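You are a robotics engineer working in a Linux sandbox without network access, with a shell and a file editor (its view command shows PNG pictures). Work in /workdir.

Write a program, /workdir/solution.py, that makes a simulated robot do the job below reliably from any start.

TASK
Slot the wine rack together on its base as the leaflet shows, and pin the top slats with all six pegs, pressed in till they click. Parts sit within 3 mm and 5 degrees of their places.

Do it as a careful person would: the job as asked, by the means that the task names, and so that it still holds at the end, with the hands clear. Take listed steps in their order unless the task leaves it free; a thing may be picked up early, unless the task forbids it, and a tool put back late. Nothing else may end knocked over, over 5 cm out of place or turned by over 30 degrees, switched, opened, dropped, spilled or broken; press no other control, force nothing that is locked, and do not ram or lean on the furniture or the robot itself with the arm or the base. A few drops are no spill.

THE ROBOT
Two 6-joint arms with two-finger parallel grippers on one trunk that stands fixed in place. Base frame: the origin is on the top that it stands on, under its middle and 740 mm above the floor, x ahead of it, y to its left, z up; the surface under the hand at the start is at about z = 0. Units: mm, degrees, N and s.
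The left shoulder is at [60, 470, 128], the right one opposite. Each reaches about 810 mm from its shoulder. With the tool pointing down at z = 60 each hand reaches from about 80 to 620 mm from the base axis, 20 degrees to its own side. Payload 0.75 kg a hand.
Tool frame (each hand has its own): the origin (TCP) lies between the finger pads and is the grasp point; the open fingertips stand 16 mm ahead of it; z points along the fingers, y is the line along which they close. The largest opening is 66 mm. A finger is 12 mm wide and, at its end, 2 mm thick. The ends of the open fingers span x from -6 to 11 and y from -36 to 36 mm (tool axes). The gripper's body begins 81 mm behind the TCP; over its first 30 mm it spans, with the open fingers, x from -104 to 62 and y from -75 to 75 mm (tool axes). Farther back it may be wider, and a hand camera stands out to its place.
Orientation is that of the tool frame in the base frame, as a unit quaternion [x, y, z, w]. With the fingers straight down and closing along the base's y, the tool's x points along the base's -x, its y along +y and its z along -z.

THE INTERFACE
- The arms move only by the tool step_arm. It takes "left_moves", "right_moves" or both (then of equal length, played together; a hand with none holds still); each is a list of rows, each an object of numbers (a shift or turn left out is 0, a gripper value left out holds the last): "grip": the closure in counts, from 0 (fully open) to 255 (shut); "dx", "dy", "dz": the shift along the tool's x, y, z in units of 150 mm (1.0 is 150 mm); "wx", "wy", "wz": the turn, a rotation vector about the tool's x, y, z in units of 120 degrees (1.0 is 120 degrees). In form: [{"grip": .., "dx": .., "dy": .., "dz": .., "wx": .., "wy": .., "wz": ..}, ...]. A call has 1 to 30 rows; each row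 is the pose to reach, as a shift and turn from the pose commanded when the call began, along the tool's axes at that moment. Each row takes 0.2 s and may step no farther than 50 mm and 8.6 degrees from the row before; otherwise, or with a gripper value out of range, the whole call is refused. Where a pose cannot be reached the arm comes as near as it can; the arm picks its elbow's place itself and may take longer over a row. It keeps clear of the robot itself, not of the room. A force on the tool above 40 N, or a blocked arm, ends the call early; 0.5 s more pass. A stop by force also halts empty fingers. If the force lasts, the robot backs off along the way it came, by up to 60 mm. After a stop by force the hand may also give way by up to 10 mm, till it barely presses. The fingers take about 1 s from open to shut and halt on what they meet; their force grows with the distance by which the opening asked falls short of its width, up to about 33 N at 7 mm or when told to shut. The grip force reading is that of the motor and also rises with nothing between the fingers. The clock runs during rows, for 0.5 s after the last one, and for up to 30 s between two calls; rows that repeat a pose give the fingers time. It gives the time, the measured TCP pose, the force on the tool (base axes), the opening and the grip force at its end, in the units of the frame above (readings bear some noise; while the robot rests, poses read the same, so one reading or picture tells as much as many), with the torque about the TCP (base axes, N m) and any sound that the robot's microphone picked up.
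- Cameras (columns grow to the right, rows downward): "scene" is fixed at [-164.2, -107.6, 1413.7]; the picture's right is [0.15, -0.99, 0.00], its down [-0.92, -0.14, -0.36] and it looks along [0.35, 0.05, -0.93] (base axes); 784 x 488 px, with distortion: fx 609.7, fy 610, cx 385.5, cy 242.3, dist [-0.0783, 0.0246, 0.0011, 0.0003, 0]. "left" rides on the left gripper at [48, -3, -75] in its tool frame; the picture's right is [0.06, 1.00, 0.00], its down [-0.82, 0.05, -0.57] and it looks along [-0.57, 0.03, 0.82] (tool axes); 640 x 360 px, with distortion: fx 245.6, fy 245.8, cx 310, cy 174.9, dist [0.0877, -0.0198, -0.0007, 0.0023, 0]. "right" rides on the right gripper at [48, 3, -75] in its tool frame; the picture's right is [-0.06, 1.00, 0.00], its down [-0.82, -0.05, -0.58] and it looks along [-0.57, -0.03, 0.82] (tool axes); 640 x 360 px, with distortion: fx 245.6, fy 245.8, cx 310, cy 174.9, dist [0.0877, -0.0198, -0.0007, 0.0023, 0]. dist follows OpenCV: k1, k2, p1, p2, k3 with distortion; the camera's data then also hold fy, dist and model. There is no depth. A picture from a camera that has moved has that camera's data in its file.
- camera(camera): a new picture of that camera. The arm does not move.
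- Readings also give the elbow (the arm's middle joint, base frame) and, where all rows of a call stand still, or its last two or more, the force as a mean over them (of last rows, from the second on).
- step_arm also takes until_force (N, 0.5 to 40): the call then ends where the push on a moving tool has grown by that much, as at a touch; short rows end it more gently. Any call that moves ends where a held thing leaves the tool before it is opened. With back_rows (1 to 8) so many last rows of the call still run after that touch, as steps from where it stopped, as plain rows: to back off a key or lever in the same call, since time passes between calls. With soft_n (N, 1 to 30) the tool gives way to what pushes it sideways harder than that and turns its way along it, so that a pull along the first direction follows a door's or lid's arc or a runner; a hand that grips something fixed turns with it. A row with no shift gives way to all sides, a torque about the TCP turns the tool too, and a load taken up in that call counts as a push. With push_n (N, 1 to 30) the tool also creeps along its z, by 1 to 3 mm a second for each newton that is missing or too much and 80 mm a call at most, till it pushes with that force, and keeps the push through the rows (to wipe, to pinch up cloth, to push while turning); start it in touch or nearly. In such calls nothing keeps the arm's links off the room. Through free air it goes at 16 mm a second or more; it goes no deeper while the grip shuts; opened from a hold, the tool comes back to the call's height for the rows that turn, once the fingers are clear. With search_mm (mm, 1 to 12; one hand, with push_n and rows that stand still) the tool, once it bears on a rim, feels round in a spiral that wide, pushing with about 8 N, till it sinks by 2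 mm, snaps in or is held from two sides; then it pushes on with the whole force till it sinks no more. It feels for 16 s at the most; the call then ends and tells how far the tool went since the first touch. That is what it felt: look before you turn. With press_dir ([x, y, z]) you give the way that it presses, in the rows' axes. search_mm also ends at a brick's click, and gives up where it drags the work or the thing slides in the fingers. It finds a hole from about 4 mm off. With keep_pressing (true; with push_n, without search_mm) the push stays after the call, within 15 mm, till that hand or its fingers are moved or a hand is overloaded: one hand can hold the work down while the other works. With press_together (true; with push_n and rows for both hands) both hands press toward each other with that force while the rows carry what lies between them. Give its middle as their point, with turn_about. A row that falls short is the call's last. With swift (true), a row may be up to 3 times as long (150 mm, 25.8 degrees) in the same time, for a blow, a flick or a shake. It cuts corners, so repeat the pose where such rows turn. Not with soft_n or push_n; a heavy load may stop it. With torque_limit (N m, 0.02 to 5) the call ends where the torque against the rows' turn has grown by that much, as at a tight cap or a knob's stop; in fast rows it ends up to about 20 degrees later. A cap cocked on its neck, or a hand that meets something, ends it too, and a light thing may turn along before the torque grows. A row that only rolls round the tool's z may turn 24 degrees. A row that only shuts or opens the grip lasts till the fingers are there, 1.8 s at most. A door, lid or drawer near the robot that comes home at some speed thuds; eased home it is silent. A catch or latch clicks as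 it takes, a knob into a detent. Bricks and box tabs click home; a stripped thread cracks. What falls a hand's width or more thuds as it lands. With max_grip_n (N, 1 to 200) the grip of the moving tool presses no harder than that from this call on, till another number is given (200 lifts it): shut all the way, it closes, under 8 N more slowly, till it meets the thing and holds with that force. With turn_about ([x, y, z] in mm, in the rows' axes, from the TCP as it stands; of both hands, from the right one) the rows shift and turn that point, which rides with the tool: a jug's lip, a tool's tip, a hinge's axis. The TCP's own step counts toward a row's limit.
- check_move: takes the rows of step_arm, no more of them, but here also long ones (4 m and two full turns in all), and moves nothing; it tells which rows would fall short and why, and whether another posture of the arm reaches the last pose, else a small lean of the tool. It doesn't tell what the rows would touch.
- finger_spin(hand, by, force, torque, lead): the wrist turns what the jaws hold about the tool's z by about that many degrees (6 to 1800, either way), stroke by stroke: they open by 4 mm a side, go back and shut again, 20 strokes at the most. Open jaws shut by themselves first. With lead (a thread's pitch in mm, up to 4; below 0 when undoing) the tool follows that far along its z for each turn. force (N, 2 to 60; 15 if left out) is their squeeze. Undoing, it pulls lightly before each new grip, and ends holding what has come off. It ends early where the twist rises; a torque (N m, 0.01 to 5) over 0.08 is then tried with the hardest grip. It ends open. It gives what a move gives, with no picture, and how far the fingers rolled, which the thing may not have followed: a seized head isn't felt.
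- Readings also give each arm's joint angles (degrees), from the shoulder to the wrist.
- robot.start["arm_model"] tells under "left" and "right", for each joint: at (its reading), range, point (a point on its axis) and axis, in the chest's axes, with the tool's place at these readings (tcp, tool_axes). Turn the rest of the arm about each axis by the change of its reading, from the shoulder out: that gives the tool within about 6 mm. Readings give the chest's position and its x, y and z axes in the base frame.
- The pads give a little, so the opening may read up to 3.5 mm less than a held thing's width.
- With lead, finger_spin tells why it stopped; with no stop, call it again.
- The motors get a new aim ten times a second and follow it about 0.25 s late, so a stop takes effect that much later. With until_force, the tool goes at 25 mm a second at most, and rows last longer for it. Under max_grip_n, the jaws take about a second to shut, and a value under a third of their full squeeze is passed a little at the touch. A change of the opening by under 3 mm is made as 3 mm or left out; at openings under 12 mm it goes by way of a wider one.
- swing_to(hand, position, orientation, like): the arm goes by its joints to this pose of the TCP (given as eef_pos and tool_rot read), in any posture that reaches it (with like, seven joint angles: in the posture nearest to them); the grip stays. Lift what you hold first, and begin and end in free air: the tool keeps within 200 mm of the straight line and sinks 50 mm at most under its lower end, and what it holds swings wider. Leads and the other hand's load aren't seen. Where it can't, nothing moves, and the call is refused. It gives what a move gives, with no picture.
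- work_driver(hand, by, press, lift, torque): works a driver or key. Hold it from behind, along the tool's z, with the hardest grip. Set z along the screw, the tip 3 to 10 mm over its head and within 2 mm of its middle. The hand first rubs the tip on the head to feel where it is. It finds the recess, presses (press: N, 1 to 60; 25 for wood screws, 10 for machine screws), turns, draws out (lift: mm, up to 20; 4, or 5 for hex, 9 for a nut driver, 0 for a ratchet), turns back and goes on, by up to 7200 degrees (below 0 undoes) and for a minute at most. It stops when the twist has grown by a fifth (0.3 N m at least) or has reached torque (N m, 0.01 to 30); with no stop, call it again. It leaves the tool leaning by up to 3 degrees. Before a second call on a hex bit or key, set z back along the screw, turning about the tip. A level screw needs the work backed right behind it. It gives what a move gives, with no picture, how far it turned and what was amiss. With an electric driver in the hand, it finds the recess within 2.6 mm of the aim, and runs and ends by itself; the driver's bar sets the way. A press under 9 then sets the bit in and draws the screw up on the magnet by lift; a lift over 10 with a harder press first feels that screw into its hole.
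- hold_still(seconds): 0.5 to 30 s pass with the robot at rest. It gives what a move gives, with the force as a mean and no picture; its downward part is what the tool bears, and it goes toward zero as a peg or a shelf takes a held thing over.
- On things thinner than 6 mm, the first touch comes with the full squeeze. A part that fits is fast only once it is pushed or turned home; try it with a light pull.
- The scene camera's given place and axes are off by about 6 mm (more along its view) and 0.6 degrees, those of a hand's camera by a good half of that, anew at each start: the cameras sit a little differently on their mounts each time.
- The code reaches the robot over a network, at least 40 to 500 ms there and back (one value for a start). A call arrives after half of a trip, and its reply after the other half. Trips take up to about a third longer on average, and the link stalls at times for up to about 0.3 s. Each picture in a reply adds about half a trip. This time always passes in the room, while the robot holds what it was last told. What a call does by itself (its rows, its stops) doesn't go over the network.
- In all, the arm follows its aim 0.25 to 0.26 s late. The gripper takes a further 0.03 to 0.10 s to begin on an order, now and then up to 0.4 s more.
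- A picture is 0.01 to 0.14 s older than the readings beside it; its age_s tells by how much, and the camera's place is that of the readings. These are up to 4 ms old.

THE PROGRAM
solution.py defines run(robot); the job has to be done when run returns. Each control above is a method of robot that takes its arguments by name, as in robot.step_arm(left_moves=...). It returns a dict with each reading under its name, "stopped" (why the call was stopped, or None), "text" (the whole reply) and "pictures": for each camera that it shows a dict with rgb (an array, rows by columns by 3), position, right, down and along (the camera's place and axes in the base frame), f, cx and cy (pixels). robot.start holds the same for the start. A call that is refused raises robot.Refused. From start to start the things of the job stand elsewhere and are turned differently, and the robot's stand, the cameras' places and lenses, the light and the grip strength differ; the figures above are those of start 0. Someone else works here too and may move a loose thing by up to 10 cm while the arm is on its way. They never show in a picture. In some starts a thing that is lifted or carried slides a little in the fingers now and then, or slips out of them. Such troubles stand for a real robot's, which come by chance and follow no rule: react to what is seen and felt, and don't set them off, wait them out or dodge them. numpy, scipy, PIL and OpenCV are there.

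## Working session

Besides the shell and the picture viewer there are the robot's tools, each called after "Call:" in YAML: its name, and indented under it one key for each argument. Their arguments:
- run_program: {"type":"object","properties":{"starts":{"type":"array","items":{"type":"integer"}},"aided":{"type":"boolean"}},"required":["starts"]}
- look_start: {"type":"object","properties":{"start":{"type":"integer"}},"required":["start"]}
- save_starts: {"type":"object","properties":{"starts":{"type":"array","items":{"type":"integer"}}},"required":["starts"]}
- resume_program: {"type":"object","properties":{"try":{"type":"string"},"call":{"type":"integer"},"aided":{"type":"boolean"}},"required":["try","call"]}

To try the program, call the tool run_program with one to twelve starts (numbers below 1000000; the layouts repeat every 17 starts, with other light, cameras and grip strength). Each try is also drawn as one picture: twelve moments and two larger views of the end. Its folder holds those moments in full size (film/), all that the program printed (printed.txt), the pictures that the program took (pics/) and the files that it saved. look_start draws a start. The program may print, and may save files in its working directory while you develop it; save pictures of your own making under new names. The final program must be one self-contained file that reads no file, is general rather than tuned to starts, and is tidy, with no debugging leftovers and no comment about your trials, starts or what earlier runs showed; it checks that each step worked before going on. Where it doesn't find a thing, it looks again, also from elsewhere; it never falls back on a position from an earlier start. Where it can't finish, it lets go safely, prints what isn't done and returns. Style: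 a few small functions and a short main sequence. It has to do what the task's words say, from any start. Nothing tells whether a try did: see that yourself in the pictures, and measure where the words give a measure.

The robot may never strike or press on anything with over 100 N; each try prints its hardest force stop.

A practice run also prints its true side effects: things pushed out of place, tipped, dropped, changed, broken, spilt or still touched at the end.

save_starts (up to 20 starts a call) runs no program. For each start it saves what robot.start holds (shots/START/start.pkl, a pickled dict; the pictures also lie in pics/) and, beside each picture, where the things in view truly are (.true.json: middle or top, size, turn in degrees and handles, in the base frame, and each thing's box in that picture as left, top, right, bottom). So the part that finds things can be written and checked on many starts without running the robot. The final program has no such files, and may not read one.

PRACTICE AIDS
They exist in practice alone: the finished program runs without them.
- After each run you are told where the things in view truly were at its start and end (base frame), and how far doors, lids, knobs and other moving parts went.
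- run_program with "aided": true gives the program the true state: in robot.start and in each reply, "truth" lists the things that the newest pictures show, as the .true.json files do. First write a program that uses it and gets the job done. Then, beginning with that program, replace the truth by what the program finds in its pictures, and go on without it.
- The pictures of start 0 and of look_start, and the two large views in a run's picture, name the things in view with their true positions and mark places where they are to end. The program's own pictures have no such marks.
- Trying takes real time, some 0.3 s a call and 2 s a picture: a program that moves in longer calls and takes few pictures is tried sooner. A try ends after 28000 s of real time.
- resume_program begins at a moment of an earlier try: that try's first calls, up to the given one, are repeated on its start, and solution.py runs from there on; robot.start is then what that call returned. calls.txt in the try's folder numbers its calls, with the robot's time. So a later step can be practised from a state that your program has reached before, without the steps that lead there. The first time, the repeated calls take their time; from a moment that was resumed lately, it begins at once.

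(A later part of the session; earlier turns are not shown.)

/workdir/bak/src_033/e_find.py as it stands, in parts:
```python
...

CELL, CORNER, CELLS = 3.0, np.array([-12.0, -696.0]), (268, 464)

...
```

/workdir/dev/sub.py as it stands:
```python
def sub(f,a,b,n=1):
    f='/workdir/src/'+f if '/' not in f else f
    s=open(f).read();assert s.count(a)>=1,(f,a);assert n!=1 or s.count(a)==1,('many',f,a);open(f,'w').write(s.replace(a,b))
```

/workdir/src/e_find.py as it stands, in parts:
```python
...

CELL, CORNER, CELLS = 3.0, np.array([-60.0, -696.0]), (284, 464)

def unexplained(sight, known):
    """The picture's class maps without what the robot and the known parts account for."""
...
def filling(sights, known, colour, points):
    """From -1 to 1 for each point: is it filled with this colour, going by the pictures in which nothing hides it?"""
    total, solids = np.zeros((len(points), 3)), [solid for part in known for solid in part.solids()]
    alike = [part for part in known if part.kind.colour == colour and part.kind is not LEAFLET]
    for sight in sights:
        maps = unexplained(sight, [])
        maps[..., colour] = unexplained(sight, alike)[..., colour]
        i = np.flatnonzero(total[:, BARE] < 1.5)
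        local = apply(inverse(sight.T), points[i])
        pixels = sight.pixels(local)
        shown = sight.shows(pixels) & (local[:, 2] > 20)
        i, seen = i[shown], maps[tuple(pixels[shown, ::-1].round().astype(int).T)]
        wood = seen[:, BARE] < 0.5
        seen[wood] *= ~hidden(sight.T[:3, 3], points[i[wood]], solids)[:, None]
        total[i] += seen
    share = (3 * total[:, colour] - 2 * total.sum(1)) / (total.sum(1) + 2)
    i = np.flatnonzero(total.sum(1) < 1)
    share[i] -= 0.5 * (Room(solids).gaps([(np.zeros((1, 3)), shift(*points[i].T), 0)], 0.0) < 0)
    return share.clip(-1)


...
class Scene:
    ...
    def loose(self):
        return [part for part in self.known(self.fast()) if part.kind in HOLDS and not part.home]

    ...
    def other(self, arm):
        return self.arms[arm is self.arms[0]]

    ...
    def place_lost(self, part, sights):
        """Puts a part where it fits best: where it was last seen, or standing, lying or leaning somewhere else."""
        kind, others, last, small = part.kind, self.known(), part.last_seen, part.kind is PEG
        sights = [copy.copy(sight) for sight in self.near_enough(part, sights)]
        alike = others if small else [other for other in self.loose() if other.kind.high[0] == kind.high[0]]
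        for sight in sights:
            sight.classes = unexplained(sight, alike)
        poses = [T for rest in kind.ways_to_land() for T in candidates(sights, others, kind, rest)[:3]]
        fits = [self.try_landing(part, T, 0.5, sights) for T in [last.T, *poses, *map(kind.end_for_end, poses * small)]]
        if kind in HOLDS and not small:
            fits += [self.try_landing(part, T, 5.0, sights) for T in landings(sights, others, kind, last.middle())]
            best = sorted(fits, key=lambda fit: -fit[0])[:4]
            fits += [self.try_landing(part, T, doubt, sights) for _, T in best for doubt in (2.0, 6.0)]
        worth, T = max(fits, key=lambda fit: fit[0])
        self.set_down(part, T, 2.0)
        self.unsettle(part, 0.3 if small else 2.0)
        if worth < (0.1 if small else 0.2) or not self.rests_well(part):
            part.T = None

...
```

```bash
cd /workdir; ./e <<'E'
from sub import sub
sub('e_find.py', "np.array([-60.0, -696.0]), (284, 464)", "np.array([-12.0, -696.0]), (268, 464)")
sub('e_find.py', """        alike = others if small else [other for other in self.loose() if other.kind.high[0] == kind.high[0]]
        for sight in sights:
            sight.classes = unexplained(sight, alike)
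""", """        for sight in sights:
            sight.classes = unexplained(sight, [other for other in self.loose() if other.kind.high[0] == kind.high[0]])
""")
E
cat dev/pegl.py dev/t74.py; cat dev/rp.py; cat dev/hooks.py
```

```text
"""lost pegs: run, index, first, last call, true place"""
from rp import *
PEGS=[('035_start103',15,655,746,(396,267,19)),('035_start105',14,700,794,(450,-160,6)),('035_start106',16,738,827,(509,-156,19)),('035_start113',14,740,831,(491,0,7)),
('035_start111',16,510,600,None),('035_start109',19,662,750,(164,-397,19)),('035_start104',17,893,904,(467,64,7)),('035_start102',15,945,960,None),('035_start107',15,815,830,None),('034_start90',16,726,740,None)]
def case(i):
    run,k,a,b,at=PEGS[i];r=Run(run)
    f=[f for f in r.snaps if int(f[-8:-4])>=a][0];S=load(f);p=S.parts[k];d=pickle.load(open(f,'rb'))['parts'][k]
    b=int(f[-8:-4]);found=p.T is not None and p.middle()
    p.T=d['seen'];p.lose()
    for arm in S.arms: arm.load=None
    all_=r.sights(S,a,b)
    return S,p,[s for s in all_ if s.owner is S.overview],[s for s in all_ if s.owner is not S.overview][2:],at if at else found
from pegl import *
def one(i):
    S,p,ov,hs,at=case(i);out=[];best=np.zeros((200,600,3),np.uint8);all_=ov+hs
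    for n in (2,4,6,10,14):
        if n>len(hs): break
        t=time.process_time();ss=[ov[min(n//2,len(ov)-1)]]+hs[max(n-10,0):n];st=remember(S.belief,S.overview,*S.arms,*S.parts,*all_)
        S.follow(ss[-2:]);S.find(ss)
        if p.T is None: out.append('%d: none %.0fs'%(n,time.process_time()-t))
        else:
            tr=S.traces(ss[1:],[p]);[x.equations(1) for x in tr];l=likeness(tr)
            out.append('%d: %s z%d %.2f/%d'%(n,p.middle().round().astype(int),p.T[2,2]*10,*l))
            ims=[cv2.getRectSubPix(draw(t_.sight,[t_],4),(200,200),tuple(t_.at.mean(0)*4.)) for t_ in sorted(tr,key=lambda t:-t.weight.sum())[:3]]
            ims+=[np.zeros((200,200,3),np.uint8)]*(3-len(ims));best=np.hstack(ims);cv2.putText(best,'%d n=%d'%(i,n),(3,14),0,.5,(0,0,255))
        restore(st)
    return '%2d %s | %s'%(i,np.round(at),' | '.join(out)),best
if __name__=='__main__':
    from multiprocessing import Pool
    ims=[]
    with Pool(2,maxtasksperchild=1) as P:
        for r,im in P.imap(one,[int(a) for a in sys.argv[1:]] or range(len(PEGS))): print(r,flush=True);ims.append(im)
    ims+=[ims[0]*0]*(len(ims)%2)
    cv2.imwrite('/tmp/p.png',np.vstack([np.hstack(ims[i:i+2]) for i in range(0,len(ims),2)]))
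import os;os.environ['OMP_NUM_THREADS']=os.environ['OPENBLAS_NUM_THREADS']='1'
from snap import *
import time
np.set_printoptions(precision=1,suppress=True,linewidth=200)
class Run:
    def __init__(s,name):
        s.dir='/workdir/runs/'+name
        cams=[int(l.split()[0]) for l in open(s.dir+'/calls.txt') if l.split()[-1]=='camera']
        files=sorted((f for f in glob.glob(s.dir+'/pics/*.png') if '/000_' not in f),key=lambda f:int(f.split('/')[-1].split('_')[0]))
        s.pics=dict(zip(cams[-len(files):],files));s.data=pickle.load(open(s.dir+'/data.pkl','rb')) if os.path.exists(s.dir+'/data.pkl') else [];s.snaps=sorted(glob.glob(s.dir+'/snap/*.pkl'))
    def scene(s,call): return load([f for f in s.snaps if int(f[-8:-4])<=call or f==s.snaps[0]][-1])
    def pose(s,S,call):
        r=[r for r in s.data if r['n']<=call]
        if r:
            for a,v in zip(S.arms,r[-1]['arms']): a.q,a.width=v['q'],v['w']
    def sights(s,S,a,b):
        own={o.name:o for o in (*S.arms,S.overview)};out=[]
        for n,f in s.pics.items():
            if a<=n<=b:
                s.pose(S,n);out.append(Sight(own[f[:-4].split('_')[-1]],pic(f),S.arms));out[-1].n=n
                if S.table_colour: out[-1].classify(S.table_colour[out[-1].owner])
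        return out
    def survey(s):
        S=Scene(pickle.load(open(s.snaps[0],'rb'))['start']);sights=s.sights(S,1,39);S.learn_colours(sights);return S,sights
def draw(s,traces,k=2):
    im=np.clip(s.image,0,255).astype(np.uint8)[...,::-1];im=cv2.resize(im,None,fx=k,fy=k,interpolation=cv2.INTER_CUBIC)
    for t in traces:
        if t.sight is s and t.part.T is not None:
            t.place();e,c=t.match(1)
            for u,a,b in zip(t.at,e,c): cv2.circle(im,tuple(np.round(u*k+(k-1)/2).astype(int)),1,(0,255,0) if abs(a)<1 and b>.15 else (255,0,0),-1)
    return im
def crops(sights,point,traces=(),r=30,k=4,cols=6,classes=True):
    ims=[]
    for s in sights:
        u=s.project(np.array(point,float))
        if s.shows(u) and apply(inverse(s.T),np.array(point,float))[2]>20:
            def cut(im,k): return cv2.getRectSubPix(im,(2*r*k,2*r*k),tuple(u*k))
            a=cut(draw(s,traces,k),k);cv2.putText(a,'%s %s'%(s.owner.name,getattr(s,'n','')),(3,12),0,.45,(0,255,255))
            if classes: a=np.vstack([a,cut(cv2.resize(np.uint8(s.classes[...,::-1]*255),None,fx=k,fy=k),k)[r*k//2:-r*k//2]])
            ims.append(a)
    while len(ims)%cols: ims.append(ims[0]*0)
    cv2.imwrite('/tmp/p.png',np.vstack([np.hstack(ims[i:i+cols]) for i in range(0,len(ims),cols)]))
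def name(S,p): return '%s%d'%(p.kind.name[0],S.parts.index(p))
"""Development logging round the real program."""
import os,sys,time,pickle,json,traceback,copyreg
import numpy as np,cv2
np.set_printoptions(precision=1,suppress=True,linewidth=200)
def install(G):
    cfg=json.load(open('/workdir/dev/cfg.json'))
    st=dict(calls=0,clock=0,looks=0,rig=None);f=[None];data=[]
    def log(*a):
        if f[0] is None: f[0]=open('log.txt','a')
        print('[%d %.0fs]'%(st['calls'],st['clock']),*a,file=f[0],flush=True)
    G['log']=log;G['ST']=st
    Rig,Scene=G['Rig'],G['Scene'];inverse,untwist,agreement,apply=G['inverse'],G['untwist'],G['agreement'],G['apply']
    def name(p): return '%s%d'%(p.kind.name[0],st['rig'].scene.parts.index(p))
    def wrap(owner,key,before=None,after=None):
        d=owner if isinstance(owner,dict) else None
        orig=d[key] if d else getattr(owner,key)
        def w(*a,**k):
            m=before(*a,**k) if before else None
            r=orig(*a,**k)
            if after: after(r,m,*a,**k)
            return r
        if d: d[key]=w
        else: setattr(owner,key,w)
    class Proxy:
        def __init__(s,robot): s.r=robot;s.start=robot.start;s.Refused=robot.Refused
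        def __getattr__(s,n):
            def w(**k):
                try: r=getattr(s.r,n)(**k)
                except s.Refused as e: log('REFUSED',n,e);raise
                st['calls']+=1
                if 'clock' in r: st['clock']=r['clock']
                if r.get('stopped'): log('STOP',r['stopped'],r['text'][:400])
                extra=[l for l in r.get('text','').split('\n') if any(w in l.lower() for w in ('click','thud','sound','short','crack','heard','left the'))]
                if extra: log('TEXT',extra)
                if r.get('truth'): st['truth']=r['truth']
                return r
            return w
    def after_call(r,m,rig,control,**k):
        data.append(dict(n=st['calls'],control=control,moved=[a for a in k if 'moves' in a],arms=[dict(q=a.q,c=a.command,strain=a.ways,bias=a.bias,w=a.width,load=a.load and a.load.kind.name,F=r[a.name+'_force'],M=r[a.name+'_torque']) for a in rig.arms]))
    wrap(Rig,'call',None,after_call)
    def after_straight(r,m,rig,arm,T,pace=.2,free=True):
        P=arm.pose();log('  straight',arm.name[0],'d',T[:3,3]-m[:3,3],'err',P[:3,3]-T[:3,3],untwist(inverse(T)@P)[3:],'F',np.array(r[arm.name+'_force']),'' if free else 'CONTACT')
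    wrap(Rig,'straight',lambda rig,arm,*a,**k:arm.pose(),after_straight)
    wrap(Rig,'travel',None,lambda r,m,rig,arm,q:log('  travel',arm.name[0],arm.pose()[:3,3],'err',arm.pose()[:3,3]-arm.frames(q)[5][:3,3]))
    wrap(Rig,'open_to',None,lambda r,m,rig,arm,w:log('  grip',arm.name[0],w,'->',arm.width))
    def draw(s,traces):
        im=np.clip(s.image,0,255).astype(np.uint8)[...,::-1];im=cv2.resize(im,None,fx=2,fy=2,interpolation=cv2.INTER_CUBIC)
        for t in traces:
            if t.sight is s and t.part.T is not None:
                t.place();e,c=t.match(1)
                for u,a,b in zip(t.at,e,c): cv2.circle(im,tuple(np.round(u*2+.5).astype(int)),1,(0,255,0) if abs(a)<1 and b>.15 else (255,0,0),-1)
        return im
    def before_look(rig,*o,**k): return {p:p.T for p in rig.scene.known()},[a.grip for a in rig.arms]
    def after_look(tr,m,rig,*o,**k):
        S=rig.scene;out=[]
        for p,T in m[0].items():
            sh,am=agreement(tr,[p])
            if p.T is None: out.append('%s LOST(%.2f/%d)'%(name(p),sh,am));continue
            d=p.middle()-apply(T,p.kind.middle)
            if np.abs(d).max()>.8 or (sh<.5 and am>25) or any(a.load is p for a in rig.arms): out.append('%s %s %.2f/%d'%(name(p),d,sh,am))
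        for a,g in zip(rig.arms,m[1]):
            if a.load and a.load.T is not None: out.append('inhand %s'%untwist(a.grip@st['plan'].tool))
        p=st.get('plan')
        if p and p.slot is not None and p.part.T is not None:
            ft=apply(inverse(G['fitted_slot'](S,p.part.kind,p.slot))@p.part.T,G['FEET'][p.part.kind]);ft=ft[np.argsort(ft[:,0])]-G['FEET'][p.part.kind]
            if np.abs(ft).max()<50: out.append('feet %s'%ft.ravel())
        sights=list(dict.fromkeys(t.sight for t in tr))
        log('  look',' '.join('%s:%.2f'%(s.owner.name[0],agreement([t for t in tr if t.sight is s])[0]) for s in sights),'|',' ; '.join(out))
        os.makedirs('ov',exist_ok=True)
        if cfg.get('overlays',True):
            for s in sights: cv2.imwrite('ov/%04d_%s.jpg'%(st['calls'],s.owner.name),draw(s,tr),[cv2.IMWRITE_JPEG_QUALITY,85])
    wrap(Rig,'look',before_look,after_look)
    wrap(Rig,'watch',None,lambda r,m,rig,arm,*a,**k:log('  watch',arm.name[0],arm.pose()[:3,3],'NONE' if r is None else ''))
    wrap(Scene,'chase',lambda S,p,s:log('  chase',name(p)))
    wrap(Scene,'find',lambda S,s:[p for p in S.parts if p.T is None],lambda r,m,S,s:log('find',' '.join('%s%s'%(name(p),'?' if p.T is None else p.middle()[:2].round().astype(int)) for p in m)))
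    KINDS={k.name:k for k in G.values() if isinstance(k,G['Kind'])};SLOTS=[T for _,s in G['STAGES'] for T in s]
    def snapshot(rig):
        S=rig.scene;os.makedirs('snap',exist_ok=True)
        plain=lambda o:{k:v for k,v in vars(o).items() if isinstance(v,(np.ndarray,float,int,bool,str,type(None)))}
        pickle.dump(dict(parts=[dict(plain(p),seen=p.last_seen and p.last_seen.T,kind=p.kind.name,slot=None if p.slot is None else [k for k,T in enumerate(SLOTS) if T is p.slot][0]) for p in S.parts],
            arms=[plain(a) for a in S.arms],overview=S.overview.T,P=S.belief.P,colours=[S.table_colour[o] for o in (*S.arms,S.overview)],start=st['start']),open('snap/%04d.pkl'%st['calls'],'wb'))
    def reload(path,robot):
        d=pickle.load(open(path,'rb'));st['start']=robot.start=d['start'];rig=Rig(robot);S=rig.scene
        for p,v in zip(S.parts,d['parts']): vars(p).update(v,kind=KINDS[v['kind']],slot=None if v['slot'] is None else SLOTS[v['slot']])
        for k in cfg.get('lost',[]): S.parts[k].seen=G['shift'](300,0,200)
        for p in S.parts:
            if getattr(p,'seen',None) is not None: p.last_seen=G['Part'](p.kind);p.last_seen.T=p.seen
        for a,v in zip(S.arms,d['arms']): vars(a).update(v)
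        S.overview.T,S.belief.P=d['overview'],d['P'];S.table_colour=dict(zip((*S.arms,S.overview),d['colours']));st['calls']=int(path[-8:-4])
        return rig
    G['reload_snapshot']=reload
    def before_carry(rig,p):
        st['plan']=p;snapshot(rig)
        log('CARRY',p.arm.name,name(p.part),p.part.middle(),'->',apply(p.goal,p.part.kind.middle),'relay' if p.slot is None else 'slot','cost %.1f'%p.cost,'lean %.0f/%.0f'%tuple(np.degrees(np.arccos(-(T@p.tool)[2,2])) for T in (p.part.T,p.goal)),'at',p.tool[:3,3],'cpu %.0f'%time.process_time())
        if cfg.get('stop_at')==p.part.kind.name and p.slot is not None: raise KeyboardInterrupt
    def after_carry(r,m,rig,p):
        st['plan']=None;st['n']=st.get('n',0)+1
        if st['n']>=cfg.get('carries',999): snapshot(rig);raise KeyboardInterrupt
    wrap(G,'carry_out',before_carry,after_carry)
    wrap(G,'press',lambda rig,p:(snapshot(rig),log('PRESS',name(p))),lambda r,m,rig,p:log('  pressed',p.home))
    wrap(Rig,'bear_down',None,lambda r,m,rig,arm,T,F,side=0:log('  bear',arm.name[0],F,'err',arm.pose()[:3,3]-T[:3,3],'F',np.array(r[arm.name+'_force']),'lean %.0f'%np.degrees(np.arccos(-T[2,2]))))
    if cfg.get('presspics'): wrap(Rig,'bear_down',None,lambda r,m,rig,arm,T,F,side=0:(rig.scene.belief.loosen([p for p in rig.scene.rack() if p.kind.name=='peg' and not p.home],[1,1,4,0,0,0],T*0+np.eye(4)),rig.look(rig.scene.other(arm))))
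    def after_attempt(r,m,rig,*a):
        if len(rig.scene.known())<len(rig.scene.parts):
            snapshot(rig);log('MISSING',[name(p) for p in rig.scene.parts if p.T is None]);st['miss']=st.get('miss',0)+1
            if st['miss']>=cfg.get('misses',3): raise KeyboardInterrupt
    wrap(G,'find_missing',None,after_attempt)
    wrap(G,'inspect',None,lambda r,m,rig:log('INSPECT',' '.join('%s%s'%(name(p),G['misfit'](rig.scene,p,p.slot)) for p in rig.scene.rack()[1:])))
    wrap(G,'recover',lambda rig:log('RECOVER'))
    wrap(Rig,'wiggle',None,lambda r,m,rig,arm,T:log('  wiggle err',arm.pose()[:3,3]-T[:3,3]))
    def before_bring(rig,arm,tool):
        todo=st.setdefault('drops',list(cfg.get('drop',[])))
        rnd=np.random.default_rng(int(abs(arm.q[0]*1000)))
        if arm.load.kind.name in todo and st['plan'] and st['plan'].slot is not None and not arm.load.failed_holds and rnd.random()<cfg.get('dropp',1):
            todo.remove(arm.load.kind.name)
            S=rig.scene;way=G['route'](arm,arm.solve(G['shift'](0,0,30 if arm.load.kind.name=='peg' else 55)@tool),S.room(arm,S.solids(),S.other(arm).q),G['Room']([(G['OVER_RACK'],S.base.T)]) if arm.load.kind.name=='peg' else None)
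            way=np.vstack([G['between'](a,b) for a,b in zip(way,way[1:])]);way=way[:2+int(rnd.uniform(*cfg.get('dropat',(0,.6)))*len(way))]
            rig.glide({arm:way[1:]});log('DROP at',arm.load.middle());w=arm.width
            rig.open_to(arm,min(w+12,66));rig.open_to(arm,0);G['check_hold'](arm)
    wrap(G,'bring',before_bring)
    wrap(G,'plan_push',None,lambda r,m,S,p:(snapshot(st['rig']),log('PUSH',name(p),p.middle(),r[0].name,r[1][:3,3],r[2][:3,3],'->',apply(r[3],p.kind.middle))))
    def prn(*a,**k): log('PRINT',*a);print('[%d]'%st['calls'],*[str(x)[:110] for x in a])
    G['print']=prn
    main=G['run']
    def run(robot):
        robot=Proxy(robot)
        if cfg.get('resume'):
            rig=reload(cfg['resume'],robot);G['Rig']=lambda r:rig;st['rig']=rig
            G['survey']=lambda rig:rig.pictures(*rig.arms)
        else:
            st['start']={k:v for k,v in robot.start.items() if k!='pictures'};st['start']['pictures']={c:{k:v for k,v in p.items() if k!='rgb'} for c,p in robot.start['pictures'].items()}
            wrap(Rig,'__init__',lambda rig,r:st.update(rig=rig))
        try:
            if cfg.get('script'): exec(open(cfg['script']).read(),dict(G,rig=st['rig'],robot=robot,snapshot=snapshot))
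            else: main(robot)
        except KeyboardInterrupt: pass
        except Exception: log(traceback.format_exc());print(traceback.format_exc()[-500:])
        finally:
            pickle.dump(data,open('data.pkl','wb'));print('calls',st['calls'],'clock',st['clock'],'cpu %.0f'%time.process_time())
            if st['rig'] and st['rig'].scene.table_colour:
                S=st['rig'].scene;print('home',' '.join(name(p) for p in S.parts if p.home))
    return run
```

```bash
cd /workdir; cat dev/lg.sh; grep -n -E "CARRY|DROP|find|PRINT|MISSING|PUSH" runs/035_start108/log.txt | cut -c1-200 | head -40; cat runs/035_start108/printed.txt | tail -5 | cut -c1-300; ls runs/035_start108
```

```text
#!/bin/sh
# lg.sh run from to : log lines by call number
awk -v a=$2 -v b=$3 '{n=substr($1,2)+0} n>=a && n<=b' /workdir/runs/$1/log.txt | grep -v "  grip\|  watch [lr] \[[^]]*\] $" | sed 's/  */ /g; s/\[ /[/g' | cut -c1-${4:-230}
1:[40 57s] find p1[ 484 -250] d2[ 416 -249] n3[ 244 -252] d4[ 341 -272] n5[ 289 -260] r6[255 298] r7[493 158] r8[333 266] r9[382 255] s10[438 281] s11[143 -20] s12[ 363 -398] l13[573 191] p14[ 296 -12
2:[40 57s] CARRY right p14 [ 296.1 -126.2    6.6] -> [ 537.4 -419.8    6.5] relay cost 8.4 lean 0/0 at [-8.  -0.  37.2] cpu 23
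20:[59 112s] CARRY left r7 [493.4 157.6  28. ] -> [337.8  64.8  48. ] slot cost 2.3 lean 10/10 at [-3.2 -0.  26.6] cpu 24
29:[70 136s] DROP at [454.5 129.3 151.4]
32:[72 138s] PRINT Trying again, as the rail is not in the hand
47:[88 159s] find r7[360 257] r8[455 133] r9[304 270]
54:[95 189s] find 
55:[95 189s] CARRY left r8 [455.1 133.3  17. ] -> [113.8 222.6  28. ] relay cost 12.5 lean 22/65 at [-119.    -9.8   64.3] cpu 41
74:[116 230s] CARRY left r7 [359.8 256.7   7.2] -> [504.6 167.9  28. ] relay cost 12.7 lean 20/70 at [-119.    10.1   63.3] cpu 43
93:[136 269s] CARRY left r9 [304.6 269.7   7.2] -> [352.3 279.3  28. ] relay cost 12.5 lean 15/75 at [-119.    10.2   62.2] cpu 44
112:[157 310s] CARRY left r9 [352.9 280.8  28. ] -> [338.   64.6  48. ] slot cost 2.3 lean 0/0 at [-3.2 -0.  26. ] cpu 46
134:[185 358s] CARRY left r7 [505.3 167.2  28. ] -> [349.8 -50.5  48. ] slot cost 3.0 lean 20/20 at [ 3.   0.  24.9] cpu 47
158:[215 409s] CARRY right n3 [ 244.5 -251.3   38.1] -> [239.4  -3.2  98. ] slot cost 3.6 lean 10/10 at [33.2  0.  45.4] cpu 50
168:[227 434s] DROP at [ 213.  -186.6  124. ]
171:[229 437s] PRINT Trying again, as the notched board is not in the hand
188:[245 460s] find p1? d2[ 326 -262] n3[ 240 -189] d4[ 378 -270] n5?
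195:[252 501s] find p1? n5?
202:[259 530s] find p1? n5?
209:[267 559s] find p1? n5?
216:[275 592s] find p1? n5?
223:[282 622s] find p1? n5?
231:[290 654s] find p1? n5[ 485 -271]
239:[298 687s] find p1[ 490 -249]
246:[306 714s] find 
247:[306 714s] CARRY right n5 [ 461.8 -251.    29.7] -> [ 526.  -350.3   38. ] relay cost 12.4 lean 20/70 at [ 75.5 -12.3  -1.3] cpu 177
265:[327 752s] CARRY right d2 [ 326.1 -262.4   18.9] -> [555.  -67.8  85. ] relay cost 11.6 lean 3/90 at [75.5 10.1 -7.3] cpu 178
284:[348 790s] CARRY right d4 [ 377.3 -270.4    7.8] -> [ 374.9 -167.1   85. ] relay cost 11.7 lean 14/90 at [75.5 10.2 -6.2] cpu 179
304:[369 830s] CARRY right n3 [ 240.5 -189.3    7.6] -> [ 237.7 -222.    38. ] relay cost 12.4 lean 15/75 at [-75.5  10.2  82.2] cpu 181
324:[390 873s] CARRY right n5 [ 526.3 -349.    38. ] -> [239.1  -3.3  97.9] slot cost 2.3 lean 10/10 at [-3.2 -0.  46.6] cpu 183
374:[452 962s] PRINT Trying again, as the notched board does not go in
397:[478 1009s] find p1[ 491 -249]
404:[485 1030s] find 
405:[485 1030s] CARRY right d4 [ 375.2 -166.7   85. ] -> [ 399.4 -252.    38. ] relay cost 7.9 lean 80/10 at [ 3.2  0.  45.4] cpu 193
423:[505 1069s] CARRY right d2 [554.  -67.2  85. ] -> [ 258.8 -291.1   38. ] relay cost 8.2 lean 80/10 at [ 3.2  0.  45.4] cpu 194
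448:[537 1132s] find d2[ 259 -290]
455:[546 1157s] find 
456:[546 1157s] CARRY right n3 [ 238.3 -220.5   38. ] -> [239.9  -3.3  97.9] slot cost 2.6 lean 0/0 at [-3.2 -0.  46. ] cpu 202
483:[578 1207s] CARRY right n5 [ 235.8 -161.5   38. ] -> [449.   17.5  97.9] slot cost 3.6 lean 30/30 at [ 2.8  0.  44.4] cpu 203
534:[644 1304s] PRINT Trying again, as the notched board does not go in
553:[669 1359s] CARRY left s11 [143.  -19.8   6. ] -> [339.2 362.2   6. ] relay cost 9.0 lean 0/0 at [-3.2 -0.  18. ] cpu 207
[1422] Trying again, as the notched board does not go in
[1427] Giving up, as the notched board cannot be made out
[1436] Not in place: drilled board, drilled board, notched board, rail, rail, slat, slat, slat, peg, peg, peg, peg, p
calls 1436 clock 2546.5 cpu 255
home n3 r7 r9
calls.txt
data.pkl
film
film.png
log.txt
ov
pics
printed.txt
snap
solution.py
```

```bash
cd /workdir; grep -n -E "CARRY|DROP|find|PRINT|MISSING|PUSH" runs/035_start112/log.txt | cut -c1-200 | head -40; cat dev/pm.py; cat dev/lost.py dev/t55.py
```

```text
1:[40 56s] find p1[ 488 -251] n2[ 232 -291] d3[ 386 -231] d4[ 341 -250] n5[ 295 -291] r6[347 264] r7[278 273] r8[136 266] r9[404 298] s10[194 -58] s11[ 475 -504] s12[461 305] l13[601 197] p14[460 136]
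2:[40 56s] CARRY right s10 [194.4 -58.1   6. ] -> [146.4 -63.    6. ] relay cost 8.8 lean 0/0 at [ 3.2  0.  18. ] cpu 21
7:[44 82s] PRINT Trying again, as something has been moved
15:[52 91s] CARRY left s10 [204.3  13.8   5.6] -> [166.4 104.2   6. ] relay cost 8.9 lean 0/0 at [-3.2 -0.  18. ] cpu 23
34:[70 121s] CARRY left p14 [459.8 136.4   6.5] -> [525.5 415.8   6.5] relay cost 8.5 lean 0/0 at [-8.  -0.  37.2] cpu 24
49:[85 149s] CARRY right p15 [522.  -61.5   6.4] -> [ 523.9 -386.3    6.5] relay cost 8.7 lean 35/35 at [-5.8 -0.  42.8] cpu 25
66:[104 187s] CARRY left p17 [522.3  16.8   6.4] -> [524.2 320.7   6.5] relay cost 9.4 lean 35/35 at [-9.   0.  24.8] cpu 27
87:[129 237s] CARRY right p19 [ 519.1 -132.7    6.5] -> [210.1 -84.3   6.5] relay cost 8.6 lean 10/10 at [-9.6 -0.  35.7] cpu 28
103:[147 272s] CARRY left r9 [403.7 297.4  28. ] -> [304.8 -11.1  47.9] slot cost 2.4 lean 10/10 at [-3.2 -0.  26.6] cpu 29
127:[175 313s] CARRY left r6 [346.7 264.2  28. ] -> [420.7 -10.1  47.9] slot cost 2.7 lean 20/20 at [-3.  -0.  24.9] cpu 30
154:[206 360s] CARRY right n2 [ 231.8 -291.    38. ] -> [ 362.7 -115.3   97.9] slot cost 2.5 lean 0/0 at [ 3.2  0.  46. ] cpu 33
175:[233 406s] CARRY right n5 [ 294.5 -291.5   38. ] -> [362.3  95.2  97.9] slot cost 5.6 lean 50/50 at [-32.1  -0.   43.5] cpu 34
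183:[245 433s] DROP at [ 319.8 -281.3  194. ]
186:[247 435s] PRINT Trying again, as the notched board is not in the hand
202:[263 458s] find d3[ 338 -259] d4? n5?
209:[272 492s] find d4? n5?
216:[281 522s] find d4[ 431 -223] n5[ 388 -247]
224:[290 554s] find 
225:[290 554s] PRINT Trying again, as the notched board cannot be pushed free
232:[298 594s] PRINT Trying again, as the notched board cannot be pushed free
237:[303 627s] PRINT Trying again, as the notched board cannot be pushed free
242:[308 659s] PRINT Trying again, as the notched board cannot be pushed free
247:[313 692s] PRINT Trying again, as the notched board cannot be pushed free
252:[318 724s] PRINT Trying again, as the notched board cannot be pushed free
257:[323 756s] PRINT Trying again, as the notched board cannot be pushed free
262:[328 789s] PRINT Trying again, as the notched board cannot be pushed free
276:[339 836s] PRINT Not in place: drilled board, drilled board, notched board, rail, rail, slat, slat, slat, peg, peg, peg, peg, peg, peg
import sys
sys.path.insert(0,'/workdir/dev')
from rp import *
R=Run(sys.argv[1]);ims=[]
for n in map(int,sys.argv[2:]):
    k=min(R.pics,key=lambda c:abs(c-n));im=cv2.imread(R.pics[k]);im=cv2.resize(im,(640,int(im.shape[0]*640/im.shape[1])))
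    im=cv2.copyMakeBorder(im,0,400-im.shape[0],0,0,0);cv2.putText(im,'%d %s'%(k,R.pics[k].split('_')[-1]),(5,20),0,.7,(0,255,255),2);ims.append(im)
while len(ims)%2: ims.append(ims[0]*0)
cv2.imwrite('/tmp/p.png',np.vstack([np.hstack(ims[i:i+2]) for i in range(0,len(ims),2)]))
"""Hard cases of lost parts: run, part index, first call, last call, where it was lost"""
from rp import *
import rack
CASES=[('027_start1',11,410,476,(216,203,274)),('027_start2',4,262,334,(384,-146,188)),('027_start2',5,342,422,None),('027_start3',7,112,183,(366,101,191)),
('027_start5',12,546,619,None),('027_start7',7,249,318,(329,147,235)),('027_start7',2,415,484,None),('027_start8',8,68,143,(446,240,174)),('027_start8',2,235,322,(310,-26,175)),
('032_start86',7,148,218,None),('022_start52',7,122,193,None),('027_start4',2,251,274,(314,38,180)),('027_start5',9,281,297,(440,348,240)),('027_start5',12,488,515,(401,203,318)),
('032_start78',2,354,365,None),('032_start85',10,51,61,None),('027_start0',4,213,222,(480,4,187)),('027_start0',5,401,410,(296,102,261)),('027_start4',9,152,161,None),('027_start9',3,322,331,(400,-157,212))]
def case(i):
    run,k,a,b,at=CASES[i];r=Run(run)
    later=[f for f in r.snaps if int(f[-8:-4])>=b];S=load(later[0]) if later and int(later[0][-8:-4])<=b+2 else r.scene(b)
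    p=S.parts[k];d=pickle.load(open((later or r.snaps)[0 if later else -1],'rb'))['parts'][k]
    old=r.scene(a-1).parts[k].T
    p.T=d['seen'] if d.get('seen') is not None else old if old is not None else shift(300,0,200)
    if at is not None: p.T=shift(*(np.array(at)-p.middle()))@p.T
    p.lose()
    for q in S.missing():
        if q is not p: S.parts.remove(q)
    for arm in S.arms: arm.load=None
    all_=r.sights(S,a,b)
    return S,p,[s for s in all_ if s.owner is S.overview],[s for s in all_ if s.owner is not S.overview]
if __name__=='__main__':
    rows=[]
    for i in map(int,sys.argv[1:]):
        S,p,ov,hs=case(i);c=np.r_[p.last_seen.middle()[:2],30];print(i,CASES[i][:2],p.kind.name,p.last_seen.middle(),[s.n for s in ov[:2]],[s.n for s in hs])
        ims=[]
        for s,r,k in [(ov[min(1,len(ov)-1)],80,2)]+[(s,160,1) for s in hs[2:7]]:
            im=draw(s,[],k);u=np.clip(s.project(c),r,s.size-r);ims.append(cv2.getRectSubPix(im,(320,320),tuple(u*k)))
        ims+=[ims[0]*0]*(6-len(ims));cv2.putText(ims[0],'%d %s'%(i,p.kind.name),(3,14),0,.5,(0,0,255));rows.append(np.hstack(ims))
    cv2.imwrite('/tmp/p.png',np.vstack(rows))
"""find on the lost cases: t55.py tag [cases]"""
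from lost import *
def one(i):
    S,p,ov,hs=case(i);out=[];best=None;all_=ov+hs
    for n in (6,8,12):
        if n>len(hs): break
        t=time.process_time();ss=[ov[min(n//2-1,len(ov)-1)]]+hs[4:n];st=remember(S.belief,S.overview,*S.arms,*S.parts,*all_)
        S.follow(ss[-2:]);m=[name(S,q) for q in S.missing() if q is not p];S.find(ss);out+=[str(m)+"->"+str([name(S,q) for q in S.missing() if q is not p])]*bool(m)
        if p.T is None: out.append('%d: none %.0fs'%(n-2,time.process_time()-t))
        else:
            tr=S.traces(ss,[p]);[x.equations(1) for x in tr];l=likeness(tr)
            out.append('%d: %s z%s %.2f/%d %.0fs'%(n-2,p.middle().round().astype(int),(p.T[2,:3]*10).round().astype(int),*l,time.process_time()-t))
            ims=[]
            for t_ in sorted(tr,key=lambda t:-t.weight.sum())[:3]:
                s=t_.sight;r=int(np.clip(np.ptp(t_.at,axis=0).max()*.6,60,175));im=draw(s,[t_],2);u=np.clip((t_.at.min(0)+t_.at.max(0))/2,r,s.size-r)
                ims.append(cv2.resize(cv2.getRectSubPix(im,(4*r,4*r),tuple(u*2)),(240,240),interpolation=cv2.INTER_AREA))
            ims+=[np.zeros((240,240,3),np.uint8)]*(3-len(ims));best=np.hstack(ims);cv2.putText(best,'%d n=%d'%(i,n-2),(3,14),0,.5,(0,0,255))
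        restore(st)
    return '%2d %s %s | %s'%(i,p.kind.name[:4],p.last_seen.middle().round().astype(int),' | '.join(out)),np.zeros((240,720,3),np.uint8) if best is None else best
if __name__=='__main__':
    from multiprocessing import Pool
    ims=[]
    with Pool(2,maxtasksperchild=1) as P:
        for r,im in P.imap(one,[int(a) for a in sys.argv[1:]] or range(len(CASES))): print(r,flush=True);ims.append(im)
    ims+=[ims[0]*0]*(len(ims)%2)
    cv2.imwrite('/tmp/p.png',np.vstack([np.hstack(ims[i:i+2]) for i in range(0,len(ims),2)]))
```

```bash
cd /workdir; sh dev/lg.sh 035_start108 229 306 200; sh dev/lg.sh 035_start108 390 455 220
```

```text
[229 437s] PRINT Trying again, as the notched board is not in the hand
[229 437s] RECOVER
[231 439s] straight r d [0. 0. 0.] err [-0. 0.3 0.2] [-0. 0. -0.] F [0.1 -0.4 0.5] CONTACT
[233 443s] straight r d [-1.4 2.8 49.9] err [0.1 -0. -0.8] [0.1 0.2 0. ] F [0.7 -0.2 -2.8] 
[235 447s] travel r [268.9 -436.8 311.9] err [-0.5 1.4 1.4]
[240 451s] chase p1
[240 451s] chase d2
[240 451s] chase d4
[240 451s] chase n5
[240 451s] look s:0.57 l:0.69 r:0.49 | p1 LOST(0.24/101) ; d2 LOST(0.11/273) ; d4 LOST(0.20/214) ; n5 LOST(0.21/178)
[245 460s] find p1? d2[326 -262] n3[240 -189] d4[378 -270] n5?
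[246 490s] travel l [269.5 441.7 311. ] err [0.7 -1.8 0.3]
[247 492s] travel r [269.6 -436.6 309.4] err [0.2 1.6 -1.2]
[252 501s] find p1? n5?
[253 519s] travel l [269. 442.7 311.3] err [0.3 -0.8 0.5]
[254 522s] travel r [270.5 -437.4 309.2] err [1.1 0.8 -1.4]
[259 530s] find p1? n5?
[260 547s] travel l [269.2 443.5 310.1] err [0.5 0. -0.8]
[261 550s] travel r [270. -437.8 307.1] err [0.6 0.4 -3.5]
[267 559s] find p1? n5?
[269 581s] travel l [269.1 442.5 309.9] err [0.4 -1. -1. ]
[270 584s] travel r [269. -439.3 309.8] err [-0.4 -1.1 -0.8]
[275 592s] find p1? n5?
[276 613s] travel l [270.2 443.6 310. ] err [1.5 0.1 -0.9]
[277 615s] travel r [270.1 -438.4 308.9] err [0.8 -0.3 -1.7]
[282 622s] find p1? n5?
[283 642s] travel l [270.9 442. 309.5] err [2.3 -1.4 -1.3]
[284 646s] travel r [268.3 -437.9 309.3] err [-1. 0.1 -1.3]
[290 654s] chase l13
[290 654s] find p1? n5[485 -271]
[291 674s] travel l [267.7 444.5 309.8] err [-0.8 1.1 -0.9]
[293 679s] travel r [269.2 -437.6 310.4] err [-0. 0.4 -0.1]
[298 687s] chase n5
[298 687s] find p1[490 -249]
[299 702s] travel l [269.3 442.1 310.2] err [0.7 -1.3 -0.5]
[300 705s] travel r [270.3 -437.1 310. ] err [1.2 0.8 -0.5]
[306 714s] find 
[306 714s] CARRY right n5 [461.8 -251. 29.7] -> [526. -350.3 38. ] relay cost 12.4 lean 20/70 at [75.5 -12.3 -1.3] cpu 177
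[390 873s] look r:0.61 | n3 [0.8 1. -0. ] 0.57/72
[390 873s] CARRY right n5 [526.3 -349. 38. ] -> [239.1 -3.3 97.9] slot cost 2.3 lean 10/10 at [-3.2 -0. 46.6] cpu 183
[391 879s] travel l [269.4 443.5 310.4] err [0.9 0.1 -0.2]
[393 886s] travel r [523.8 -348. 98.4] err [0.9 1.1 2.4]
[395 886s] look r:0.85 s:0.76 | 
[396 888s] straight r d [5.7 -0.9 -51.4] err [-0.4 0. 2.2] [-0.1 -0.1 0.1] F [0.9 1.2 1.8] CONTACT
[398 892s] straight r d [0. 0. 55.] err [-1.5 -0.2 -5.4] [0. 0.5 0.2] F [-0.8 -0.5 -5.2] 
[400 899s] travel r [239.5 -1.1 162.9] err [0.6 -0.5 -0.4]
[404 906s] chase p1
[404 906s] look r:0.70 l:0.75 | p1 LOST(0.32/87) ; n5 [-1. -0.6 -0. ] 0.64/210 ; inhand [0.2 0.8 1.6 -0.7 0.2 -0.1]
[405 909s] straight r d [1.5 0.6 -36.8] err [0.9 0.7 2.2] [0.3 0. 0. ] F [0.8 1. 0.1] 
[407 909s] look r:0.62 l:0.81 | n5 [0. -0. 0.] 0.70/207 ; inhand [0.2 0.8 1.6 -0.8 0.1 -0. ] ; feet [0.7 -1.1 18.1 0.7 -1.2 18.2]
[408 911s] straight r d [-1. -0.7 -6.2] err [0.3 0.3 1.2] [0.1 -0.1 0.1] F [0.1 1.4 1.2] 
[409 913s] straight r d [-0.3 -0.3 -14.7] err [-0.8 1.4 6.6] [0.2 -0.9 0.2] F [1. 0.7 17.1] CONTACT
[411 913s] look r:0.53 l:0.81 | n5 [0.1 0. 0.8] 0.71/195 ; inhand [-0.2 0.5 0.9 -1.8 1.5 -0. ] ; feet [1.1 0.9 6.3 1.1 0.9 5.3]
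[412 918s] wiggle err [-1.1 0. 5.8]
[413 920s] straight r d [1.1 -0. -7.6] err [-1.1 0.4 7.3] [0.1 -0.8 -0.2] F [-1.4 -2.6 11.4] CONTACT
[415 920s] look r:0.54 l:0.82 | n5 [-0.3 -0.3 -0.1] 0.72/197 ; inhand [-0.1 0.9 1. -2. 2.6 -0. ] ; feet [0.2 1.2 6. 0.2 1.7 5.4]
[416 922s] straight r d [0. 0. 20.] err [-0.3 -1.2 -4.5] [-0.3 0.4 -0. ] F [-0.5 -1.1 -4.4] 
[418 922s] look r:0.65 l:0.82 | n5 [-0.1 -0.1 0.2] 0.70/214 ; inhand [-0.1 0.9 0.7 -2.1 2.4 -0.1] ; feet [-1. 1.9 21.9 -1. 2.8 21. ]
[419 924s] straight r d [2. 0.9 -5.4] err [-0.5 1. 2.5] [0. -0.2 -0.1] F [-0.6 1.4 1.3] 
[420 925s] straight r d [0.5 -1. -2.5] err [-0.3 -0.2 -0.2] [0.1 -0. 0.1] F [-0.5 2. 0.6] 
[422 925s] look r:0.66 l:0.83 | n5 [0.2 -0. -0.5] 0.77/210 ; inhand [0. 0.7 1.1 -2.1 2.5 0. ] ; feet [-0.3 0.4 15.4 -0.3 -0.2 15.1]
[423 927s] straight r d [0.1 0.2 -3.3] err [0.2 0.5 1.4] [0.1 -0.1 -0.1] F [0.1 0.5 1.4] 
[424 928s] straight r d [-0.2 -0.5 -1.4] err [-1.5 0.8 -0.9] [-0.1 -0.3 -0. ] F [0.7 5.2 3. ] 
[425 930s] straight r d [1.5 -0.8 0.9] err [-1.4 -0.7 -1. ] [-0.2 0.1 -0. ] F [-2.8 -4.4 -1.8] 
[426 931s] straight r d [1.4 0.7 1. ] err [-0.1 -0.2 0.7] [-0.2 0.1 -0. ] F [-3.5 -6.5 -1.9] 
[427 933s] straight r d [0.1 0.2 -14.2] err [-1.3 1.6 6.7] [-0.2 -0.6 -0.2] F [-1.2 -0.9 15.8] CONTACT
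[429 933s] look r:0.58 l:0.82 | n5 [0.2 0.5 0.9] 0.74/204 ; inhand [-0.8 0.4 0.5 -2.3 3.6 0. ] ; feet [1.6 0.8 6.5 1.5 1.4 5.6]
[430 938s] wiggle err [-1.6 0. 5.7]
[431 940s] straight r d [1.6 -0. -7.8] err [-1.5 1.1 7.8] [0.2 -0.7 -0.3] F [-5.7 -9.2 5.7] CONTACT
[433 940s] look r:0.59 l:0.81 | n5 [-0.4 -0.7 -0.1] 0.73/203 ; inhand [-0.3 0.9 0.5 -2.3 4.7 -0.1] ; feet [0.5 1.3 6.5 0.5 2.1 5.7]
[434 942s] straight r d [0. 0. 20.] err [0.3 -0.7 -4.6] [-0.2 0.7 -0.1] F [0.3 0. -4. ] 
[436 942s] look r:0.63 l:0.81 | n5 [0.6 0.3 0.9] 0.65/219 ; inhand [-0.6 0.2 -0.3 -2.1 4.5 0. ] ; feet [-0.1 0.7 23.4 -0.1 1.2 21.4]
[437 944s] straight r d [1.3 -0.4 -6.3] err [1. -0.5 -0.6] [-0. 0. 0.] F [3.5 7. -1.3] 
[439 944s] look r:0.60 l:0.82 | n5 [-0.2 0. -0.5] 0.66/215 ; inhand [-0.5 0.4 0.3 -2.2 4.9 0.1] ; feet [-0.8 -0.5 15.4 -0.8 -0.7 14.4]
[440 946s] straight r d [-0.7 0.4 -2.9] err [-0.2 -0.8 1.5] [-0. -0. 0.3] F [3.8 7. -0.6] 
[441 947s] straight r d [0.2 0.8 -1.5] err [-0.7 0.8 1.2] [-0. -0.4 0.3] F [-2.9 -2. 1.8] 
[442 948s] straight r d [0.7 -0.8 -1.2] err [-0.8 0.3 1. ] [-0.1 -0.2 0. ] F [-2.3 -0.4 2.4] 
[443 950s] straight r d [0.8 -0.3 -1. ] err [-0.8 -0.3 0.7] [-0.1 -0. 0. ] F [-2. -2. -0.7] 
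[444 951s] straight r d [0.8 0.3 -0.7] err [-0.9 -0.3 0.7] [-0.1 -0. 0. ] F [-2.8 -3.8 1. ] 
[445 953s] straight r d [0.9 0.3 -14.2] err [-1.5 1.8 7.7] [0.3 -0.7 -0.2] F [-1.5 -0.6 17.4] CONTACT
[447 953s] look r:0.56 l:0.80 | n5 [-0.3 0.1 0.3] 0.59/205 ; inhand [-0.9 0.6 0.3 -3. 6.9 0.1] ; feet [1. 1.4 7.8 1. 1.9 5.2]
[448 958s] wiggle err [-1.9 0.7 4.4]
[449 960s] straight r d [1.9 -0.7 -7.7] err [-1.9 0.9 7.7] [0.2 -0.7 -0.4] F [-3.1 -3. 13.4] CONTACT
[451 960s] look r:0.59 l:0.81 | n5 [-0.4 -0.1 -0.1] 0.71/203 ; inhand [-1. 1.1 0.4 -2.7 8.1 0.1] ; feet [0.5 1.9 6.5 0.5 2.5 5.6]
[452 962s] straight r d [0. 0. 20.] err [0. -1. -4.8] [-0.3 0.6 -0.3] F [0.2 -0.8 -4.7] 
[452 962s] PRINT Trying again, as the notched board does not go in
[452 962s] RECOVER
[455 970s] travel l [268.6 443.5 309.4] err [0.2 0. -1.4]
```

```bash
cd /workdir/dev; python3 pm.py 035_start108 39 243 251 258 266 274
```

```text
(no output)
```

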